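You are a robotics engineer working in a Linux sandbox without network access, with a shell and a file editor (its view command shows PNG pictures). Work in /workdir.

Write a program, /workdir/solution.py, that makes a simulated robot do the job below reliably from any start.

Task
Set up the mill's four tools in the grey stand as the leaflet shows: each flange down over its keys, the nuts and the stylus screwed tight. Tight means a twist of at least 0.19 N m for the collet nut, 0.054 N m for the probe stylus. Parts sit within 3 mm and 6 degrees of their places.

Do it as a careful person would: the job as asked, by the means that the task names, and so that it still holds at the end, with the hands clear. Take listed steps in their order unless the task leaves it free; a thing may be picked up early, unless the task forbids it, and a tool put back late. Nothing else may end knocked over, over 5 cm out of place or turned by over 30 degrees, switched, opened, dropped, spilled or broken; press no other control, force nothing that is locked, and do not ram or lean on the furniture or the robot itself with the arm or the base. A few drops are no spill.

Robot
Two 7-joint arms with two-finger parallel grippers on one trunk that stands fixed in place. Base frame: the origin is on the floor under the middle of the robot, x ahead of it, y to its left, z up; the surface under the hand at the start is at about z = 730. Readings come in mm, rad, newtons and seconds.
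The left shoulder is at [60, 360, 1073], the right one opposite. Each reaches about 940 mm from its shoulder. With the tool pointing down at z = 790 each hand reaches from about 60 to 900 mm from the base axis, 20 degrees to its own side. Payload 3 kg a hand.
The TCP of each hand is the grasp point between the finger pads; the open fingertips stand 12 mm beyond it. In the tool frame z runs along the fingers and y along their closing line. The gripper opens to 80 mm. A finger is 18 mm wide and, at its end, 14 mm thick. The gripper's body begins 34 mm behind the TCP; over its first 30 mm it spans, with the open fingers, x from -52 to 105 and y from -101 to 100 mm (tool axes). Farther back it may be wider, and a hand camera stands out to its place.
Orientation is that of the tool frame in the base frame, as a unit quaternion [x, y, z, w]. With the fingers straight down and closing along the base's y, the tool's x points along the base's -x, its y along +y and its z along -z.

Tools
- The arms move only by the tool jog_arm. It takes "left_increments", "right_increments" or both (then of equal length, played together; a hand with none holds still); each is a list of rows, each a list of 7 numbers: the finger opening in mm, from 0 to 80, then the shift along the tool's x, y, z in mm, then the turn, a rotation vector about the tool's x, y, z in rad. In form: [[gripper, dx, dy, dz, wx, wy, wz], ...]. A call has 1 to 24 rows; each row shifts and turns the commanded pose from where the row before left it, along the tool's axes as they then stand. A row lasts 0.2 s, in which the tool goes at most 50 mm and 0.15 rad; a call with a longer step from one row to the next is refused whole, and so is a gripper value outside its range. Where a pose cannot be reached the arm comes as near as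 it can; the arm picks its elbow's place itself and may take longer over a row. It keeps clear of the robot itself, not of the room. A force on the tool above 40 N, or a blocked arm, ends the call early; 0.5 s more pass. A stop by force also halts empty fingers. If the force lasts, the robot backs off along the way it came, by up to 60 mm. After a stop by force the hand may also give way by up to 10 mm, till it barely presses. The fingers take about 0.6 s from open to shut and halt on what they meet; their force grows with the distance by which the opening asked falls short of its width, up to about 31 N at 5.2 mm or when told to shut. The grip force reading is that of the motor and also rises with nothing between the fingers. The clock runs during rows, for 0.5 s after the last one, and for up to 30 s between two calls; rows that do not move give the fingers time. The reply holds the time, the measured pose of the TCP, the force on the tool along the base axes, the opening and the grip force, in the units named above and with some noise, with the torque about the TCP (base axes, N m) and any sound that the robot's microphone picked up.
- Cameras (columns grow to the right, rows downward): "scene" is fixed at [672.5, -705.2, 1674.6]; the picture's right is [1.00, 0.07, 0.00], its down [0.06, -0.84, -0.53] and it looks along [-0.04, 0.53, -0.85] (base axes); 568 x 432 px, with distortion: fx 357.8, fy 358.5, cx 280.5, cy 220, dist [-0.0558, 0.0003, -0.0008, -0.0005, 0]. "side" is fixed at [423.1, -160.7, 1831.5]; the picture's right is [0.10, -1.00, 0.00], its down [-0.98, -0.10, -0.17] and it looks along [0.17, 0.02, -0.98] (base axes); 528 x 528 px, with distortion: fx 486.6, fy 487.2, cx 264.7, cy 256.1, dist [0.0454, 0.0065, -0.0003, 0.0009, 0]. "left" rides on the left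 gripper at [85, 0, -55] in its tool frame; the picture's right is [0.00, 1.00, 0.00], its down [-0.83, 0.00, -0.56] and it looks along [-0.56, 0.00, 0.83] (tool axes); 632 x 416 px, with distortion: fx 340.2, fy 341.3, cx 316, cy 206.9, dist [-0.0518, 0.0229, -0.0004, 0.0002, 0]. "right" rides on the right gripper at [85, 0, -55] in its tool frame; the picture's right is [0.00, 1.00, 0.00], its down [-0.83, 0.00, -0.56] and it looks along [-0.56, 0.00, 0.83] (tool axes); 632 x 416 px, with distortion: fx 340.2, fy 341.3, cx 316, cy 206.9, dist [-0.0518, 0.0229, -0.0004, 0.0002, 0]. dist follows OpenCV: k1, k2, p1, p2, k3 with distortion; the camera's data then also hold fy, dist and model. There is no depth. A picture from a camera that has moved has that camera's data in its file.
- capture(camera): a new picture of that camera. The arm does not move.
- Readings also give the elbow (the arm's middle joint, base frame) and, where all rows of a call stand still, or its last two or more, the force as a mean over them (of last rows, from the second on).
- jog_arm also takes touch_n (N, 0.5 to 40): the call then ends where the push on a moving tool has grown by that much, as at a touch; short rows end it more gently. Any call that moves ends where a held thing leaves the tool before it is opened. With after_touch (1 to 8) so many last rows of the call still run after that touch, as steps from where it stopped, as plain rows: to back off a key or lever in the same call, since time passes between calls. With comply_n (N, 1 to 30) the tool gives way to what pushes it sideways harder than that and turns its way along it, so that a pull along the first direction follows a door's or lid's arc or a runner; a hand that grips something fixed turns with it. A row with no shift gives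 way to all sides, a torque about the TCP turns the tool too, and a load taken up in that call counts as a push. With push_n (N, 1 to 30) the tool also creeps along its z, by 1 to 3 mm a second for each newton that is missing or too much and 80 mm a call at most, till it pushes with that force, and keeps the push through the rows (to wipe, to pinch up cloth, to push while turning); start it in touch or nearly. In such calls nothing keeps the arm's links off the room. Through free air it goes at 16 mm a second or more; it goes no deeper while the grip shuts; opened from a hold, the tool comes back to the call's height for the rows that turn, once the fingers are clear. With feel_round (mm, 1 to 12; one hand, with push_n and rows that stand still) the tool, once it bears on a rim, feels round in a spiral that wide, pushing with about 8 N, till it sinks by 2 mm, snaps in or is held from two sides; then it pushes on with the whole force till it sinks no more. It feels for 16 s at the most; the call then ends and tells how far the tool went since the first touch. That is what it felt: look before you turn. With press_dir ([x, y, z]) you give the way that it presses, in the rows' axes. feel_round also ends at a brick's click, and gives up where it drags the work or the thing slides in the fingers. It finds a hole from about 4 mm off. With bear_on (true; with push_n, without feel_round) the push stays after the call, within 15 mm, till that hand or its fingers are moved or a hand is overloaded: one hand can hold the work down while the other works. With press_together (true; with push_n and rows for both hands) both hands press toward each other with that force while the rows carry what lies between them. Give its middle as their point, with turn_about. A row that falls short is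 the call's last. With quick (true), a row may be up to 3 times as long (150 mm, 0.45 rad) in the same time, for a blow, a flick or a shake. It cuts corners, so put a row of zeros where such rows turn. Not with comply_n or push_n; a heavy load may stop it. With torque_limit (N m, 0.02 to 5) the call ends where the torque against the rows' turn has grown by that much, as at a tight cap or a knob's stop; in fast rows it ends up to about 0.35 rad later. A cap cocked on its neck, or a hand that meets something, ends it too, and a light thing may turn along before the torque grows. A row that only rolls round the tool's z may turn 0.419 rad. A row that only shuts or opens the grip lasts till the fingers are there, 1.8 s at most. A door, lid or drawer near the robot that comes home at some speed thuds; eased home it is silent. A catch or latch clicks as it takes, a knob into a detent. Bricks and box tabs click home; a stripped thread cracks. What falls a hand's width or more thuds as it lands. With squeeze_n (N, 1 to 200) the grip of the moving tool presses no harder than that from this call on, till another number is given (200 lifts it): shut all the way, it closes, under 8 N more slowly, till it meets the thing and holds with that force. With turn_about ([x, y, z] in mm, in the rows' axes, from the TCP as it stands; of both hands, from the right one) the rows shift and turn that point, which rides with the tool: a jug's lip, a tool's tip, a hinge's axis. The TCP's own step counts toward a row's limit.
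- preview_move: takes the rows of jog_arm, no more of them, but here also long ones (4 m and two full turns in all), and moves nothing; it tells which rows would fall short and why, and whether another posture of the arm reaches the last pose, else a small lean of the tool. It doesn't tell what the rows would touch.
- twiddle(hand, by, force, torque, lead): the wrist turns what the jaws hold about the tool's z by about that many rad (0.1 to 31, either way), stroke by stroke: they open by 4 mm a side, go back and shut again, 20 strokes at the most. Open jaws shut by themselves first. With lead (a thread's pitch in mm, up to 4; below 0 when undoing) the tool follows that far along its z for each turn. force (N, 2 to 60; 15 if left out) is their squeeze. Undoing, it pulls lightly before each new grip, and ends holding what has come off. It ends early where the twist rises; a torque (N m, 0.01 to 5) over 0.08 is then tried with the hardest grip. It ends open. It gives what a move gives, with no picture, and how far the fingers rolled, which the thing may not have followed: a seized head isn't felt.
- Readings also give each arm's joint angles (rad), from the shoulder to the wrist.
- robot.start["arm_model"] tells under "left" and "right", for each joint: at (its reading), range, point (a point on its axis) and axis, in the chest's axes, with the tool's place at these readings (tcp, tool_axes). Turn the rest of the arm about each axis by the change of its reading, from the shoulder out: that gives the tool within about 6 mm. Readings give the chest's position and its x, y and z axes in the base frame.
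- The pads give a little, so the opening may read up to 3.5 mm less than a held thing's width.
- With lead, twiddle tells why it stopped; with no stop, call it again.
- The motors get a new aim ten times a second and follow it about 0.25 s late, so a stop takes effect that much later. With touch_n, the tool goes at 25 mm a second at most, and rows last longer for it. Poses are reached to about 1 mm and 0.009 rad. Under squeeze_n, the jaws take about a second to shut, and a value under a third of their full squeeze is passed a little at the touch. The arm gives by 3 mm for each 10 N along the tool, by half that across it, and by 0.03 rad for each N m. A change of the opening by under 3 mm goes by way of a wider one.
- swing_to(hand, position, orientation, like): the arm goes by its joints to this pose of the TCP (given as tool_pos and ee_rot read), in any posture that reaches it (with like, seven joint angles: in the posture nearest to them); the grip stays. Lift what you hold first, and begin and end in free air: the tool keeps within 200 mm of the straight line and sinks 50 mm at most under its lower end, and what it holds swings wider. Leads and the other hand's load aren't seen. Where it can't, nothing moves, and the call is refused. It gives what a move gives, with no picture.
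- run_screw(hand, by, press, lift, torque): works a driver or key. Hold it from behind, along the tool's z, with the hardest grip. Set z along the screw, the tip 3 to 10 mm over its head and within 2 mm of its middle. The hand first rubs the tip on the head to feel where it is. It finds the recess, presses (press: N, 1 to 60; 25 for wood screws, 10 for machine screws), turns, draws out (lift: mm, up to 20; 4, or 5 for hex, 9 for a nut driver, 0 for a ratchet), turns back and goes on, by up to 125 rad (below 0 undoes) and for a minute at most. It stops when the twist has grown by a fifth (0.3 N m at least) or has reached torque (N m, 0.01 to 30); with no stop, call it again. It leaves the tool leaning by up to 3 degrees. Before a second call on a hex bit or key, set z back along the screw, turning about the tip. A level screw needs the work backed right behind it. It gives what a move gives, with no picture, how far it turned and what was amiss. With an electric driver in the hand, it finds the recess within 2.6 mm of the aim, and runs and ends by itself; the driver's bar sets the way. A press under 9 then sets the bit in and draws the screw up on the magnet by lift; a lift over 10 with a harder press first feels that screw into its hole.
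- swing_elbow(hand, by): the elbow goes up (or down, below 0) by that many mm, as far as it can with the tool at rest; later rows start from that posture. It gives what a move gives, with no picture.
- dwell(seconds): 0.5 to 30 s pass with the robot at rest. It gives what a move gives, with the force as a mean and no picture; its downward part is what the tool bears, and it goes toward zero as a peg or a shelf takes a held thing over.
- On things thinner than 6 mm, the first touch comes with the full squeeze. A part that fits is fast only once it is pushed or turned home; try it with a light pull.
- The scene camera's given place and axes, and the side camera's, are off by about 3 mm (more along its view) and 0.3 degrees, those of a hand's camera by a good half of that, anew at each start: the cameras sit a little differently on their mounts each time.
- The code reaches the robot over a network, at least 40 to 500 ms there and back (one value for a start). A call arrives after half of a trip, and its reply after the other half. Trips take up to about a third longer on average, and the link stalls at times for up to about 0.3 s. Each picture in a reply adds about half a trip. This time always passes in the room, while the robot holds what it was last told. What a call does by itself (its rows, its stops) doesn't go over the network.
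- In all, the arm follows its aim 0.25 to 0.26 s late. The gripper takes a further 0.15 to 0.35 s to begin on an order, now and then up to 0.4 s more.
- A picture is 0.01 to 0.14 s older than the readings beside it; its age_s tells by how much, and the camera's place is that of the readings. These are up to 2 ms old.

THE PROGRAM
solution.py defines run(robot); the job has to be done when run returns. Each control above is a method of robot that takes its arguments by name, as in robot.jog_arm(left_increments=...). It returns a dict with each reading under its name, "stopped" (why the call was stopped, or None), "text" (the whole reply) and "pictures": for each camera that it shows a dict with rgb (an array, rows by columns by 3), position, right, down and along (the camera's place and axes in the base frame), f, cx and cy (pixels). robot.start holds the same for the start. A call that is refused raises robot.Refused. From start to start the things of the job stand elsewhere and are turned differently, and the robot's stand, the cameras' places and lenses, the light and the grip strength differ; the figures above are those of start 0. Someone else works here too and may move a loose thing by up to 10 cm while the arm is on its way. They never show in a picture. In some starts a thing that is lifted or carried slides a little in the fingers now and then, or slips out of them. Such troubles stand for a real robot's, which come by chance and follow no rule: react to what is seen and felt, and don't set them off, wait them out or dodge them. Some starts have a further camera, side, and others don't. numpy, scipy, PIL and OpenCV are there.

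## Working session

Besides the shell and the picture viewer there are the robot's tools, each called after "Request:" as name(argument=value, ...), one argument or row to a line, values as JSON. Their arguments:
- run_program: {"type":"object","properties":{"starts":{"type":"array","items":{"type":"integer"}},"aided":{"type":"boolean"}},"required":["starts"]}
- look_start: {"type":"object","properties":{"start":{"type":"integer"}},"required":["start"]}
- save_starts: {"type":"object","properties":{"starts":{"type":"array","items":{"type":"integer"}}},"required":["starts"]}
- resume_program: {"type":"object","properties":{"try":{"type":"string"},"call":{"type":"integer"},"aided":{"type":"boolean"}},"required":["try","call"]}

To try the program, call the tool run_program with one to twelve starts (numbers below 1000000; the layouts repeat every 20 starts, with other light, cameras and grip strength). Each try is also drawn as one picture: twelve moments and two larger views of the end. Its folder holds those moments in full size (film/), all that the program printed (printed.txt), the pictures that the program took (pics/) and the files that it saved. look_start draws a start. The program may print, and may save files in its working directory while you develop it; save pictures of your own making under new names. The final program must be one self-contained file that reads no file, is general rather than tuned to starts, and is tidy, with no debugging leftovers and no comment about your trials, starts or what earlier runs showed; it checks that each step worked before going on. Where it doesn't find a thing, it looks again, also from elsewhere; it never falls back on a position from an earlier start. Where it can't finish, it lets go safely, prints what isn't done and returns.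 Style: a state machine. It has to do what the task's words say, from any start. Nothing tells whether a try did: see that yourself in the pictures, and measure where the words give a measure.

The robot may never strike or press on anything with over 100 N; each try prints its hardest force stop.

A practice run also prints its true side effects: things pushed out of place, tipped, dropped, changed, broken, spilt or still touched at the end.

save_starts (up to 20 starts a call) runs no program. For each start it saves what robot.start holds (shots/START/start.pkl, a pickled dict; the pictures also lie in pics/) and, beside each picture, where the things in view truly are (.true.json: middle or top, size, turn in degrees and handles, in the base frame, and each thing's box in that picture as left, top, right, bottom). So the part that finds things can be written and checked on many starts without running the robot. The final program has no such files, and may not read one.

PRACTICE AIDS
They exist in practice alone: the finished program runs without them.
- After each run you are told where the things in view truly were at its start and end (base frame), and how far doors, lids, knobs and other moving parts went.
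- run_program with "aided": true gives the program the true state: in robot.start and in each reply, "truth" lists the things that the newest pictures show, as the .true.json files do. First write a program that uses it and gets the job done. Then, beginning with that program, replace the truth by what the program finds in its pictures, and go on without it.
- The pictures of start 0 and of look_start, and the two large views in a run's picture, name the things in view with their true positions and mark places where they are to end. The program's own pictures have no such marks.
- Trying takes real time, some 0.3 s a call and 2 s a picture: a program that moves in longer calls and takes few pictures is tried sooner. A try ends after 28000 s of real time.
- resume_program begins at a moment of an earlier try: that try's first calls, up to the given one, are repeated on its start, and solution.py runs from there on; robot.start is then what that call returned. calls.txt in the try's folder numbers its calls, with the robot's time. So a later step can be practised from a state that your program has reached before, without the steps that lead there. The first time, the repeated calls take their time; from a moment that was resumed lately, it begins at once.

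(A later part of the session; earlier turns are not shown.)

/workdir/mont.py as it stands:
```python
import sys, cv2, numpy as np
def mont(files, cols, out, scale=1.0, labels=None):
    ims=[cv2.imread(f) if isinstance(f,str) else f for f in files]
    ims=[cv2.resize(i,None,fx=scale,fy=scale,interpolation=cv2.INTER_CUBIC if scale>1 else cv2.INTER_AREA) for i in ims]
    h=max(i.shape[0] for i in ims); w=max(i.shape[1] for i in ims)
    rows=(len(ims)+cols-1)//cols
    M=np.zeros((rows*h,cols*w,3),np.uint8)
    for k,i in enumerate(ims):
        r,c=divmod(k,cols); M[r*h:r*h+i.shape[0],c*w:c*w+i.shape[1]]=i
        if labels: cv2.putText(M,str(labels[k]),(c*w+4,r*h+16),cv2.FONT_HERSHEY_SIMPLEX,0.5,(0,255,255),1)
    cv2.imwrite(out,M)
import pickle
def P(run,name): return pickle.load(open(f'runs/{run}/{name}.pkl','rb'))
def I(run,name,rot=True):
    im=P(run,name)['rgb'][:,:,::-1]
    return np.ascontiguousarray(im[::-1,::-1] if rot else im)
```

```bash
cd /workdir && cat exp/p1.py; cat lab.py; ls exp; ls -d tries/* runs/* 2>/dev/null | head -50
```

```text
import numpy as np, cv2, pickle, math, json
from scipy.spatial.transform import Rotation as Rot
np.set_printoptions(suppress=True,linewidth=200,precision=1)
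DOWN=np.diag([-1.0,1.0,-1.0])
def ori(yaw=0,pitch=0):
    return Rot.from_euler('ZY',[yaw,-pitch],degrees=True).as_matrix()@DOWN
class Lost(Exception): pass
class Arm:
    def __init__(s,robot,side):
        s.r=robot;s.side=side;s.last=robot.start;s.grip=80.0;s.log=[];s.holding=None
        s.sync(0,0)
    def g(s,k): return s.last[s.side+'_'+k]
    def meas(s):
        return np.array(s.g('tool_pos'),float),Rot.from_quat(s.g('ee_rot')).as_matrix()
    def sync(s,yaw=None,pitch=None):
        s.p,s.R=s.meas()
        y=math.degrees(math.atan2(-s.R[0,1],s.R[1,1]))
        ref=s.yaw if yaw is None else yaw
        s.yaw=ref+(y-ref+180)%360-180
        if pitch is not None: s.pitch=pitch
    def show(s,tag):
        m,Rm=s.meas()
        ex=[l[:170] for l in s.last['text'].split('\n') if not l.startswith(('clock','left_','right_','chest','left joints','right joints','stops so far','truth'))]
        print('%6.1f'%s.last['clock'],tag,m,'err',m-s.p,(1000*Rot.from_matrix(Rm@s.R.T).as_rotvec()).round(0),'yaw %.0f'%s.yaw,'F',s.g('force'),'T',s.g('ft_torque'),'op',s.g('opening'),'j7',s.g('joint angles')[6],ex or '')
    def play(s,poses,tag,**k):
        # poses: (p,yaw,pitch,grip)
        for i in range(0,len(poses),24):
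            rows=[];p,R=s.p,s.R;y0=s.yaw
            part=poses[i:i+24]
            for q,yaw,pitch,g in part:
                Rn=ori(yaw,pitch)
                rows.append([float(v) for v in [g,*(R.T@(q-p)),*Rot.from_matrix(R.T@Rn).as_rotvec()]]);p,R=q,Rn
            s.last=s.r.jog_arm(**{s.side+'_increments':rows},**k)
            s.p,s.R,s.yaw,s.pitch,s.grip=p,R,yaw,pitch,g
            s.show(tag)
            if s.last['stopped'] or 'push_n' in k:
                m,Rm=s.meas()
                j=int(np.argmin([np.linalg.norm(Rot.from_matrix(Rm.T@ori(a[1],a[2])).as_rotvec()) for a in part]))
                s.sync(part[j][1],part[j][2])
            if s.last['stopped']: break
        return s.last['stopped']
    def go(s,*wps,step=45,rstep=8,still=0,grip=None,tag='go',**k):
        poses=[];p,yaw,pitch=s.p,s.yaw,s.pitch;g=s.grip if grip is None else grip
        for w in wps:
            q=np.array(w[:3],float);y1=w[3] if len(w)>3 else yaw;p1=w[4] if len(w)>4 else 0
            n=max(1,math.ceil(max(np.linalg.norm(q-p)/step,math.hypot(y1-yaw,p1-pitch)/rstep)))
            poses+=[(p+(q-p)*t,yaw+(y1-yaw)*t,pitch+(p1-pitch)*t,g) for t in np.arange(1,n+1)/n]
            p,yaw,pitch=q,y1,p1
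        poses+=[poses[-1]]*still
        st=s.play(poses,tag,**k)
        if s.holding and s.g('opening')<s.holding-3.5: raise Lost()
        return st
    def roll(s,deg,dz=0,rate=0.4,tag='roll',**k):
        n=math.ceil(abs(math.radians(deg))/rate)
        rows=[[s.grip,0,0,0,0,0,math.radians(deg)/n]]*n
        if dz: rows=[[s.grip,0,0,dz/n,0,0,math.radians(deg)/n]]*n
        y0=s.yaw
        s.last=s.r.jog_arm(**{s.side+'_increments':rows},**k)
        s.p=s.p+s.R[:,2]*dz;s.R=s.R@Rot.from_rotvec([0,0,math.radians(deg)]).as_matrix();s.yaw-=deg
        if s.last['stopped'] or 'push_n' in k: s.sync(y0-deg/2)
        s.show(tag)
        return s.last['stopped']
    def fix(s,tol=0.45,n=2):
        p,yaw,pitch=s.p.copy(),s.yaw,s.pitch
        for i in range(n):
            m,Rm=s.meas()
            if np.abs(m-p)[:2].max()<tol and np.linalg.norm(Rot.from_matrix(Rm@s.R.T).as_rotvec())<0.008: break
            s.p,s.R=m,Rm
            s.go((*p,yaw,pitch),still=1,tag='fix')
    def hand(s,g,**k):
        s.grip=g;s.last=s.r.jog_arm(**{s.side+'_increments':[[g,0,0,0,0,0,0]]},**k);s.show('grip %g'%g)
        s.holding=s.g('opening') if g==0 else None
    def snap(s,name,*names):
        r=s.r.capture(camera=s.side);t=r.get('truth') or []
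        s.log.append(dict(name=name,tool=[float(v) for v in s.meas()[0]],rot=[float(v) for v in s.g('ee_rot')],yaw=s.yaw,pitch=s.pitch,opening=s.g('opening'),truth=t))
        json.dump(s.log,open('log.json','w'))
        for x in t:
            if any(n in x['name'] for n in names): print('   TRUE',name,x['name'],x['centre'],x['yaw'],x['tilt'],x['foot_top_z'])
        return t
PK=[(670,-66.4),(670,-148.4),(670,-230.4),(670,-312.4)]
def near(t,name,xy):
    c=[x for x in t if name in x['name']]
    return min(c,key=lambda x:np.hypot(x['centre'][0]-xy[0],x['centre'][1]-xy[1])) if c else None
def holder(A,k,x,y,slot):
    name='probe' if k==3 else 'chuck'
    y0=slot+75;y1=-15
    A.go((*A.p[:2],max(A.p[2],950)),(x,y,950,y0),grip=62,still=1)
    A.snap(f'H{k}_pre');A.fix()
    A.go((x,y,876),step=20,touch_n=10);A.hand(0)
    A.go((x,y,886),(x,y,1035),step=30,tag='lift')
    px,py=PK[k]
    A.go((px,py,1035,y1),(px,py,985),step=40,still=2,tag='carry');A.fix(tol=1.5)
    A.snap(f'H{k}_held',name)
    A.go((px,py,896),step=22,still=2,tag='down');A.fix()
    A.go((px,py,871),step=3,touch_n=6,tag='seat')
    if A.p[2]>879:
        print('ON KEYS');A.snap(f'H{k}_keys',name)
        for d in (4,-8,4):
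            A.roll(d,rate=0.015,push_n=5)
            if A.p[2]<879: break
    A.hand(62);A.go((px,py,950),step=30)
    A.snap(f'H{k}_put',name)
def small(A,tag,name,k,x,y,zg,op,yaw,yaw1,zc,zh,zend,touch,release=True):
    A.go((*A.p[:2],max(A.p[2],zc)),(x,y,max(A.p[2],zc),yaw),(x,y,zg+60),grip=op,still=1)
    t=A.snap(f'{tag}_pre',name)
    if name=='nut':
        c=near(t,'nut',(x,y))['centre'];print('NUT shift',c[0]-x,c[1]-y);x,y=c[:2]
        A.go((x,y,zg+60),still=1)
    A.fix()
    A.go((x,y,zg),step=20,touch_n=8);A.hand(0)
    px,py=PK[k]
    A.go((x,y,zg+25),step=15,tag='lift')
    A.go((x,y,zc),(px,py,zc,yaw1),(px,py,zh),step=40,still=2,tag='carry');A.fix()
    A.snap(f'{tag}_held',name)
    A.go((px,py,zend),step=3,touch_n=touch,tag='insert')
    if release:
        A.hand(op);A.go((px,py,zc),step=30)
        A.snap(f'{tag}_put',name)
def strokes(A,k,z,hi,lo,op,limit,n,name):
    px,py=PK[k]
    for i in range(n):
        A.hand(op)
        if hi-A.yaw>1: A.roll(A.yaw-hi)
        A.go((px,py,z(i),hi),tag='centre');A.hand(0)
        if A.roll(hi-lo,rate=0.3,torque_limit=limit): return True
        if i%3==0: A.snap(f'{name}{k}_s{i}',name)
def lean(A,k,n):
    px,py=PK[k];P=-30
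    def pose(yaw,g,dz=0,back=0):
        R=ori(yaw,P);return (np.array([px,py,889.0+dz])-R[:,2]*(8+back),yaw,P,g)
    def arc(a,b,g): return [pose(y,g) for y in np.linspace(a,b,math.ceil(abs(a-b)/8)+1)[1:]]
    A.hand(54);A.go((px,py,990))
    q=pose(-60,54,dz=70)[0];A.go((*q,-60,P),still=1);A.fix()
    A.go((*pose(-60,54)[0],-60,P),step=6,touch_n=6,tag='lean in')
    for i in range(n):
        A.play(arc(A.yaw,-12,54),'back',touch_n=8) if i==0 else A.play(arc(A.yaw,-12,54),'back')
        A.hand(0)
        st=A.play(arc(-12,-108,0),'lean',torque_limit=0.3)
        if i%3==0 or st: A.snap(f'lean{i}','nut','chuck','drill')
        if st: break
        A.hand(54)
    A.play([pose(A.yaw-2*j,0) for j in range(1,7)],'check',torque_limit=0.45)
    A.hand(54);A.go((*(A.p+[0,0,90]),A.yaw,P),step=20);A.go((px,py,1000,0))
def run(robot):
    A=Arm(robot,'right');L=Arm(robot,'left')
    L.go((450,480,1100));A.last=L.last
    for i,y in enumerate((-480,-180,120)):
        A.go((600,y,1100,0,-20));t=A.snap(f'S{i}')
        if i==0: nuts=sorted([x['centre'][:2] for x in t if 'nut' in x['name']],key=lambda c:-c[1])
    A.go((600,132,970,0,-10));A.snap('R0')
    A.go((600,132,970,90,-10));A.snap('R1')
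    for i,w in enumerate([(670,-230,930,-90),(670,-189,930,0),(670,-148,930,90),(670,-189,930,180)]):
        if i==0: A.go((670,-230,970,-90))
        A.go(w,still=1);A.snap(f'C{i}')
    def attempt(f,*a,**k):
        try: f(A,*a,**k);return True
        except Lost:
            print('LOST',a[:2]);A.holding=None;A.sync();A.r.dwell(seconds=2)
            A.snap('lost0','c','m','d','p');A.go((*A.p[:2],1060,A.yaw),grip=80)
            for i,y in enumerate((-480,-180,120)):
                A.go((600,y,1100,0,-20));A.snap(f'lost{i+1}','c','m','d','p')
            A.go((600,-180,1060,0))
            return False
    ok=[attempt(holder,k,*h) for k,h in enumerate([(559,91,-125),(559,173,-65),(641,91,-30),(641,173,-75)])]
    A.go((600,-512,960,0),(600,-512,880,0),still=1);A.snap('T0')
    A.go((600,-512,900,90),still=1);A.snap('T1')
    for k,(n,y) in enumerate([('large',-512),('medium',-570),('small',-454)]):
        ok[k]=ok[k] and attempt(small,f'K{k}',n,k,547,y,781,40,0,0,955,925,890,4)
    for k,(n,y,d,top) in enumerate([('end mill',-446,16,808),('chamfer',-490,12,804),('drill',-534,8,814)]):
        L_=top-734
        ok[k]=ok[k] and attempt(small,f'M{k}',n,k,667,y,top-10,d+14,60,0,L_+910,L_+891,L_+845,5)
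    for k in range(3):
        if not ok[k]: continue
        if not attempt(small,f'N{k}','nut',k,*nuts[k],784 if k==2 else 779,54,90,150,990,977,904 if k==2 else 899,4,release=False): continue
        A.holding=None
        A.roll(110,rate=0.14,push_n=3,tag='start');A.snap(f'N{k}_start','nut')
        if k==0: done=strokes(A,k,lambda i:903,190,-80,52,0.3,10,'nut')
        if k==1: done=strokes(A,k,lambda i:903,155,25,52,0.3,20,'nut')
        if k==2:
            strokes(A,k,lambda i:908.5,190,-80,52,0.3,1,'nut');lean(A,k,20);continue
        A.roll(12,rate=0.03,torque_limit=0.45,tag='check');A.snap(f'N{k}_tight','nut','chuck')
        A.hand(54);A.go((*PK[k],990),step=30);A.snap(f'N{k}_put')
    if ok[3] and attempt(small,'Y','stylus',3,667,-578,769,28,0,90,960,930,912,3,release=False):
        A.holding=None
        A.roll(170,rate=0.14,push_n=2,tag='start');A.snap('Y_start','stylus')
        z=A.p[2]
        strokes(A,3,lambda i:918.5,190,-90,24,0.1,10,'stylus')
        A.snap('Y_tight','stylus','probe')
        A.hand(30);A.go((*PK[3],1000),step=30)
    A.go((620,-189,1000,0));A.snap('end','c','m','d','p')
import glob,json,cv2,numpy as np,data
from mont import mont
np.set_printoptions(suppress=True,linewidth=220,precision=2)
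for f in sorted(glob.glob('/workdir/src/[a-z]_*.py')): exec(compile(open(f).read(),f,'exec'))
def mkview(run,name,cam):
    e=data.get(run,name);op=e['opening']
    v=View(data.pic(e),cam,Frame(np.array(e['tool']),Rotation.from_quat(e['rot']).as_matrix().T),op);v.e=e;v.name=name
    return v
def draw(v,pts,s=3,crop=None,col=(0,0,255),im=None):
    if im is None:
        im=np.ascontiguousarray(v.rgb[:,:,::-1]).copy();im[v.clear==0]//=2
        im=cv2.resize(im,None,fx=s,fy=s,interpolation=cv2.INTER_CUBIC)
    uv=v.project(pts)
    for u,w in (uv+0.5)*s-0.5: cv2.circle(im,(int(u*16),int(w*16)),12,col,-1,cv2.LINE_AA,4)
    if crop:
        c=((uv.min(0)+uv.max(0))/2*s).astype(int);im=cv2.copyMakeBorder(im,crop,crop,crop,crop,0)
        c=np.clip(c,0,[632*s,416*s])+crop;im=im[c[1]-crop:c[1]+crop,c[0]-crop:c[0]+crop]
    return np.ascontiguousarray(im[::-1,::-1])
b2.py
base.py
e1.py
e11.py
e2.py
e3.py
e4.py
e5.py
e6.py
e7.py
e8.py
e9.py
p1.py
runs/002_start6
runs/003_start0
runs/004_start0
runs/005_start0
runs/006_start0
runs/007_start0
runs/008_start0
runs/009_start11
runs/009_start6
runs/010_start0
runs/011_start1
runs/011_start2
runs/011_start3
runs/011_start4
runs/011_start5
runs/011_start7
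runs/012_start1
runs/012_start10
runs/012_start12
runs/012_start13
runs/012_start7
runs/012_start8
runs/012_start9
```

```bash
cd /workdir && cat t_find.py; echo ------; cat t_hunt.py; echo ------; cat t_stand3.py; echo -----; cat t_room.py; echo ----; cat data.py mont.py; ls runs/011_start1 runs/011_start1/pics | head -60; cat exp/e11.py | head -60
```

```text
from lab import *
import time
SH={'collet chuck':CHUCK,'touch probe':PROBE,'collet nut':NUT,'probe stylus':STYLUS,'large collet':collet_shape('red',8),'medium collet':collet_shape('green',6),'small collet':collet_shape('blue',4),'end mill':cutter_shape('gold',8,74,0.5),'chamfer mill':cutter_shape('black',6,70,5.5),'twist drill':cutter_shape('steel',4,80,2.6)}
SINK={'collet chuck':87,'touch probe':87,'collet nut':0,'probe stylus':7,'large collet':8,'medium collet':8,'small collet':8,'end mill':20,'chamfer mill':20,'twist drill':20}
if __name__=='__main__':
  for r in ['011_start%d'%i for i in (1,2,3,4,5,7)]:
    t0=time.time()
    cam=Camera();V=[mkview(r,n,cam) for n in('S0','S1','S2')];cam.balance(V);cam.align(V)
    st,rack,tray=Stand(),Fixture('gold',84,80,92),Fixture('white',94,92,24)
    print(r,[(find_fixture(f,V,730),f.frame.place.round(1).tolist(),round(bearing(f.frame.axes[0]),1)) for f in(st,rack,tray)],round(time.time()-t0,1))
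    C=V+[mkview(r,n,cam) for n in('C0','C1','C2','C3')];cam.align(C)
    a=st.label_score(C);st.frame=Frame(st.frame.place,st.frame.axes*[[-1],[-1],[1]]);b=st.label_score(C)
    f=fit_edges(st.outline,st.frame,C,(5,5,0,0,0,.05),(3,3,3,.01,.01,.01),(8,6,4,3,2,2,1.5,1.5));cam.mount=f.mount
    print('  labels',round(a,2),round(b,2),'calib',f.frame.place,f.mount[:3],f.mount[3:]*1000,round(f.support,2))
    o=''
    for name,S in SH.items():
        fx=rack if SINK[name]==87 else tray
        c=to_base(fx.frame,grid(steps(-fx.half[0],fx.half[0],2.5),steps(-fx.half[1],fx.half[1],2.5),[S.length/2-SINK[name]]))
        F=sightings(S,c,UP,SINK[name]-1,V,(3,0,0),6)
        T=[x for e in V for x in e.e['truth'] if x['name']==name]
        o+='  '+name+': '+' '.join('%.2f(%.1f)'%(s.score,min(np.hypot(*(s.foot[:2]-x['centre'][:2])) for x in T)) for s in F[:5])+'\n'
        if SINK[name]==87:
            R=[mkview(r,n,cam) for n in('R0','R1')]
            o+='     slots '+str([(s.foot[:2].round().tolist(),slot_bearing(s.foot,V),slot_bearing(s.foot,R)) for s in F[:3 if 'chuck' in name else 1]])+'\n'
    print(o,round(time.time()-t0,1))
------
from t_find import *
import sys
def ov(S,s,v,sc=4,crop=170):
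    F=Frame(s.foot,frame_along(s.axis,heading(0)));e=S.outline(to_local(F,v.eye),s.floor);return draw(v,to_base(F,e.points),sc,crop)
if __name__=='__main__':
  L=[];lab=[]
  for r in sys.argv[1:]:
    cam=Camera();V=[mkview(r,n,cam) for n in('all0','all1','all2','all3')];cam.balance(V);cam.align(V)
    st=Stand();find_fixture(st,V,730);f=fit_edges(st.outline,st.frame,V,(5,5,0,0,0,.05),(1,1,1,.005,.005,.005),(6,4,3,2,1.5));cam.mount=f.mount
    T={(x['name'],tuple(x['centre'])):x for v in V for x in v.e['truth'] if x['name'] in SH and SINK[x['name']]<80}
    for (name,c),x in T.items():
        S=SH[name];c=np.array(c);vs=[v for v in V if v.read(v.clear,v.project(c))>0]
        if not vs: continue
        t0=time.time()
        sp=grid(steps(-20,20,1)+c[0]+5,steps(-20,20,1)+c[1]-4,[730.])
        F=hunt(S,sp,vs,6)
        if not F: print('none',name);continue
        s=F[0];cen=s.foot+s.axis*S.length/2
        fl=fluted_end_up(S,s,vs) if 'mill' in name or 'drill' in name else ''
        print(r,name,len(vs),'true tilt',x['tilt'],'got %.0f'%tilt(s.axis),'err',(cen-c).round(1),'scores',[round(a.score,2) for a in F],fl,'%.1fs'%(time.time()-t0))
        L.append(ov(S,s,min(vs,key=lambda v:np.linalg.norm(v.eye-c))));lab.append(name)
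  mont(L,6,'v/a.png',1,lab)
------
from lab import *
import pickle
def model(d,eye):
    W,L,R,P,kx,k0,k1,kz,pz,hz=d;out=[];tag=[]
    for s in(-1,1):
        out+=[line_edges((-150,s*W,pz),(150,s*W,pz),6,1.0*(s*eye[1]<30)),line_edges((s*L,-40,pz),(s*L,40,pz),6,1.0*(s*eye[0]<150))];tag+=[0,1]
    for k in(-1.5,-.5,.5,1.5):
        c=np.array([k*P,0,0]);e=circle_edges(np.zeros(3),23,4);n=e.points/23
        near=(unit(eye-c)*n).sum(1)>0.15
        ok=np.abs(n[:,1])>0.55
        out+=[Edges(c+n*R+hz*UP,e.tangents,1.0*ok*near*(abs(k)<1))];tag+=[2]
        for s in(-1,1):
            for t in(-1,1):
                out+=[line_edges(c+(s*26,t*kx,kz),c+(s*32,t*kx,kz),3,1.0*(t*eye[1]<5))];tag+=[3]
            out+=[line_edges(c+(s*k1,-4,kz),c+(s*k1,4,kz),4,1.0*(s*(eye[0]-c[0])<25))];tag+=[4]
            out+=[line_edges(c+(s*k0,-4,kz),c+(s*k0,4,kz),4,1.0*(s*(eye[0]-c[0])>32))];tag+=[5]
    return join_edges(out),np.concatenate([[t]*len(o.points) for t,o in zip(tag,out)])
import sys
mode=sys.argv[1];D=[];cams={}
for r in ['011_start%d'%i for i in (1,2,3,4,5,7)]:
    cam=Camera();V=[mkview(r,n,cam) for n in('S0','S1','S2','C0','C1','C2','C3')];cam.balance(V[:3]);cam.align(V)
    x=np.r_[670,-189.7,822,-90,np.zeros(6),[48,171.5,23,82,6,24,33,8,-.5,-.5] if mode=='dims' else eval(sys.argv[2])]
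    def pts(x,v):
        F=frame_along(UP,heading(x[3]));e,t=model(x[10:],F@(v.place-[670,-189,822]));return x[:3]+e.points@F,e.tangents@F,e.weights,t
    for it,reach in enumerate((8,6,4,3,2,2,1.5,1.5)):
        M=[]
        for v in V:
            p,t,w,tag=pts(x,v);uv,n=v.normals(p,t);use=(v.read(v.clear,uv)>0)&(w>0);o,d=v.nearest_edges(uv[use],n[use],reach);M.append((v,use,uv[use]+o[:,None]*n[use],n[use],d*w[use],tag[use]))
        def res(x,w=True): return np.concatenate([((v.project(pts(x,v)[0][use],x[4:10])-g)*n).sum(1)*(np.sqrt(d) if w else 1) for v,use,g,n,d,_ in M])
        fr=[0,1,3,4,5,6,7,8,9]+([2] if mode=='z' else [])+([10,11,12,14,15,16,17,18,19] if it>2 and mode=='dims' else [])
        J=np.stack([(res(x+1e-4*np.eye(20)[k])-res(x))/1e-4 for k in fr],1);r0=res(x);dx=np.zeros(len(fr))
        for _ in range(8):
            w=1/(1+((r0+J@dx)/(0.3*reach))**2);dx=-np.linalg.solve(J.T@(J*w[:,None])+1e-3*np.eye(len(fr)),J.T@(w*r0))
        x[fr]+=dx;cam.mount=x[4:10].copy()
    rr=res(x,False);tag=np.concatenate([m[5] for m in M]);D.append(x[10:]);cams[r]=(cam.white,cam.offset,cam.mount)
    print(r,x[:4],x[4:7],x[7:10]*1000,x[10:] if mode=='dims' else '','mad',np.array([np.median(np.abs(rr[tag==k])) for k in range(6)]))
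print(list(np.mean(D,0).round(2).tolist()))
if mode=='fix': pickle.dump(cams,open('cams.pkl','wb'))
-----
from lab import *
import time
W=World()
W.stand.frame=Frame(np.array([670,-189.7,822.]),frame_along(UP,heading(-90)));W.rack.frame=Frame(np.array([600,132,822.]),frame_along(UP,heading(90)));W.tray.frame=Frame(np.array([604,-512,754.]),frame_along(UP,heading(90)))
for p,(k,n) in zip(W.parts,LEAFLET):
    if k is not STYLUS_KIND: p.foot=W.stand.pocket(n)+k.seat*UP
t=time.time();R=W.relief();print(time.time()-t);t=time.time();R12=R.widened(12);print(time.time()-t)
for m in (1,2):
  Rm=R.widened(m)
  for n in range(3):
    print(n,'lowest',[round(Rm.lowest(Pose(W.stand.pocket(n),y,0),52),1) for y in range(-90,200,20)])
  for n in (0,1,2):
   for P in (-25,-30,-35,-40,30,40):
    o=''
    for y in range(-120,200,10):
        p=Pose(0,y,P);p=p._replace(place=W.stand.pocket(n)+67*UP-8*p.axes[2]);r=Rm.room(p,52);o+='#' if r>2 else '+' if r>0.5 else '.'
    print(m,n,P,o)
t=time.time();[Rm.room(p,52) for _ in range(100)];print((time.time()-t)/100,len(hand_underside(52,-30)))
----
import json,glob,cv2,numpy as np
from mont import mont
def load(run):
    L=json.load(open(f'runs/{run}/log.json'))
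    F=sorted(glob.glob(f'runs/{run}/pics/*_right.png'),key=lambda f:int(f.split('/')[-1].split('_')[0]))
    F=[f for f in F if not f.split('/')[-1].startswith('000')]
    assert len(F)==len(L),(len(F),len(L))
    out=[]
    for e,f in zip(L,F): e['file']=f;out.append(e)
    return out
def pic(e):
    c=json.load(open(e['file'][:-4]+'.json'));c['rgb']=cv2.imread(e['file'])[:,:,::-1].copy()
    for k in('position','right','down','along','dist'): c[k]=np.array(c[k],float)
    return c
_c={}
def get(run,name):
    if run not in _c: _c[run]=load(run)
    return [e for e in _c[run] if e['name']==name][0]
def im(run,name): return np.ascontiguousarray(cv2.imread(get(run,name)['file'])[::-1,::-1])
import sys, cv2, numpy as np
def mont(files, cols, out, scale=1.0, labels=None):
    ims=[cv2.imread(f) if isinstance(f,str) else f for f in files]
    ims=[cv2.resize(i,None,fx=scale,fy=scale,interpolation=cv2.INTER_CUBIC if scale>1 else cv2.INTER_AREA) for i in ims]
    h=max(i.shape[0] for i in ims); w=max(i.shape[1] for i in ims)
    rows=(len(ims)+cols-1)//cols
    M=np.zeros((rows*h,cols*w,3),np.uint8)
    for k,i in enumerate(ims):
        r,c=divmod(k,cols); M[r*h:r*h+i.shape[0],c*w:c*w+i.shape[1]]=i
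        if labels: cv2.putText(M,str(labels[k]),(c*w+4,r*h+16),cv2.FONT_HERSHEY_SIMPLEX,0.5,(0,255,255),1)
    cv2.imwrite(out,M)
import pickle
def P(run,name): return pickle.load(open(f'runs/{run}/{name}.pkl','rb'))
def I(run,name,rot=True):
    im=P(run,name)['rgb'][:,:,::-1]
    return np.ascontiguousarray(im[::-1,::-1] if rot else im)
runs/011_start1:
calls.txt
film
film.png
log.json
pics
printed.txt
solution.py

runs/011_start1/pics:
000_left.json
000_left.png
000_right.json
000_right.png
000_scene.json
000_scene.png
000_side.json
000_side.png
004_right.json
004_right.png
006_right.json
006_right.png
009_right.json
009_right.png
011_right.json
011_right.png
014_right.json
014_right.png
018_right.json
018_right.png
020_right.json
020_right.png
023_right.json
023_right.png
026_right.json
026_right.png
030_right.json
030_right.png
040_right.json
040_right.png
046_right.json
046_right.png
051_right.json
051_right.png
053_right.json
053_right.png
064_right.json
064_right.png
073_right.json
073_right.png
075_right.json
075_right.png
085_right.json
085_right.png
091_right.json
091_right.png
096_right.json
096_right.png
098_right.json
098_right.png
def noise(A):
    A.go((670,-148,960,0),still=2)
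    def mv(d,tag,**k):
        A.go((*(A.p+d),A.yaw),tag=tag,**k)
    for i in range(4): A.last=A.r.dwell(seconds=1);A.show('dwell')
    for i in range(5): A.play([(A.p,A.yaw,0,A.grip)],'zero')
    for i in range(6): mv([0.3,0,0],'x+.3')
    for i in range(6): mv([-0.3,0,0],'x-.3')
    for i in range(6): mv([0,0.3,0],'y+.3')
    for i in range(6): mv([0,-0.3,0],'y-.3')
    for i in range(10): mv([0,0,-3],'z-3')
    for i in range(4): mv([0,0,30],'z+30');mv([0,0,-30],'z-30')
    for i in range(4): mv([0,0,10],'z+10');mv([0,0,-10],'z-10 touch',step=2,touch_n=5)
    for i in range(4): mv([0,-200,0],'y-200',still=2);mv([0,200,0],'y+200',still=2)
    for i in range(4): A.last=A.r.dwell(seconds=1);A.show('dwell')
def curve(A,n,deg):
    for i in range(n):
        A.last=A.r.jog_arm(right_increments=[[0,0,0,0,0,0,math.radians(deg)/2]]*2+[[0,0,0,0,0,0,0]]*2);A.yaw-=deg;A.R=A.R@Rot.from_rotvec([0,0,math.radians(deg)]).as_matrix()
        t0=A.g('ft_torque')[2];tx=[l for l in A.last['text'].split('\n') if 'heard' in l or 'stopped' in l]
        ts=[]
        for j in range(2):
            A.last=A.r.dwell(seconds=0.5);ts.append(A.g('ft_torque')[2]);tx+=[l for l in A.last['text'].split('\n') if 'heard' in l]
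        print('curve yaw %.0f'%A.yaw,t0,ts,tx)
        if i%5==4: A.snap('curve','nut','stylus')
def torque(A):
    holder(A,0,559,91,-125);holder(A,3,641,173,-75)
    small(A,'K0','large',0,547,-512,781,40,0,0,955,925,890,4)
    t=A.snap('x');A.go((600,-512,960,0));t=A.snap('x');n=near(t,'nut',(607,-512))['centre']
    small(A,'N0','nut',0,n[0],n[1],779,54,90,150,960,925,899,4,release=False);A.holding=None
    A.roll(110,rate=0.14,push_n=3,tag='start')
    strokes(A,0,lambda i:901,190,-80,52,0.12,10,'nut')
    A.snap('s','nut');A.hand(52);A.roll(A.yaw-190);A.hand(0)
    curve(A,40,3)
    A.hand(54);A.go((*PK[0],990))
    small(A,'Y','stylus',3,667,-578,769,28,0,90,960,930,912,3,release=False);A.holding=None
    A.roll(170,rate=0.14,push_n=2,tag='start')
    strokes(A,3,lambda i:918.5,190,-90,24,0.1,4,'stylus')
    A.snap('s','stylus');A.hand(24);A.roll(A.yaw-190);A.hand(0);A.roll(60)
    curve(A,40,5)
    A.hand(30);A.go((*PK[3],1000))
def views(A,tag,name,near_xy=None):
    best=None
    for i,(y) in enumerate((-250,-600,60)):
        A.go((*A.p[:2],max(A.p[2],1000),A.yaw,A.pitch),(560,y,1050,0,-15),still=1);t=A.snap(f'{tag}_far{i}')
        c=[x for x in t if name in x['name'] and (near_xy is None or all(np.hypot(*(np.array(x['centre'][:2])-q))>3 for q in near_xy))]
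        if c: best=c[0];break
    print('LANDED',tag,name,best and (best['centre'],best['yaw'],best['tilt'],best['foot_top_z']))
    return best
def drops(A,bottom,lane,speed):
    A.go((600,-512,960,0));t=A.snap('x')
    nuts=sorted([x['centre'][:2] for x in t if 'nut' in x['name']],key=lambda c:-c[1])
    parts=[('large',547,-512,781,40,0,35),('medium',547,-570,781,40,0,35),('small',547,-454,781,40,0,35),('end mill',667,-446,798,30,60,64),('chamfer',667,-490,794,26,60,60),('drill',667,-534,804,22,60,70),('stylus',667,-578,769,28,0,22)]+[('nut',*n,779,54,90,25) for n in nuts]
    known=[np.array(n,float) for n in nuts]
    for i,(n,x,y,zg,op,yaw,L) in enumerate(parts):
        try:
            A.go((x,y,980,yaw),(x,y,zg+30),grip=op,still=1);A.fix(n=1)
            A.go((x,y,zg),step=20,touch_n=8);A.hand(0)
            yd=[-60,-180,-300,-100,-220,-340,-260,-30,-140,-380][i]
            z1=max(786,bottom)+L
            A.go((x,y,z1),step=25,tag='lift')
```

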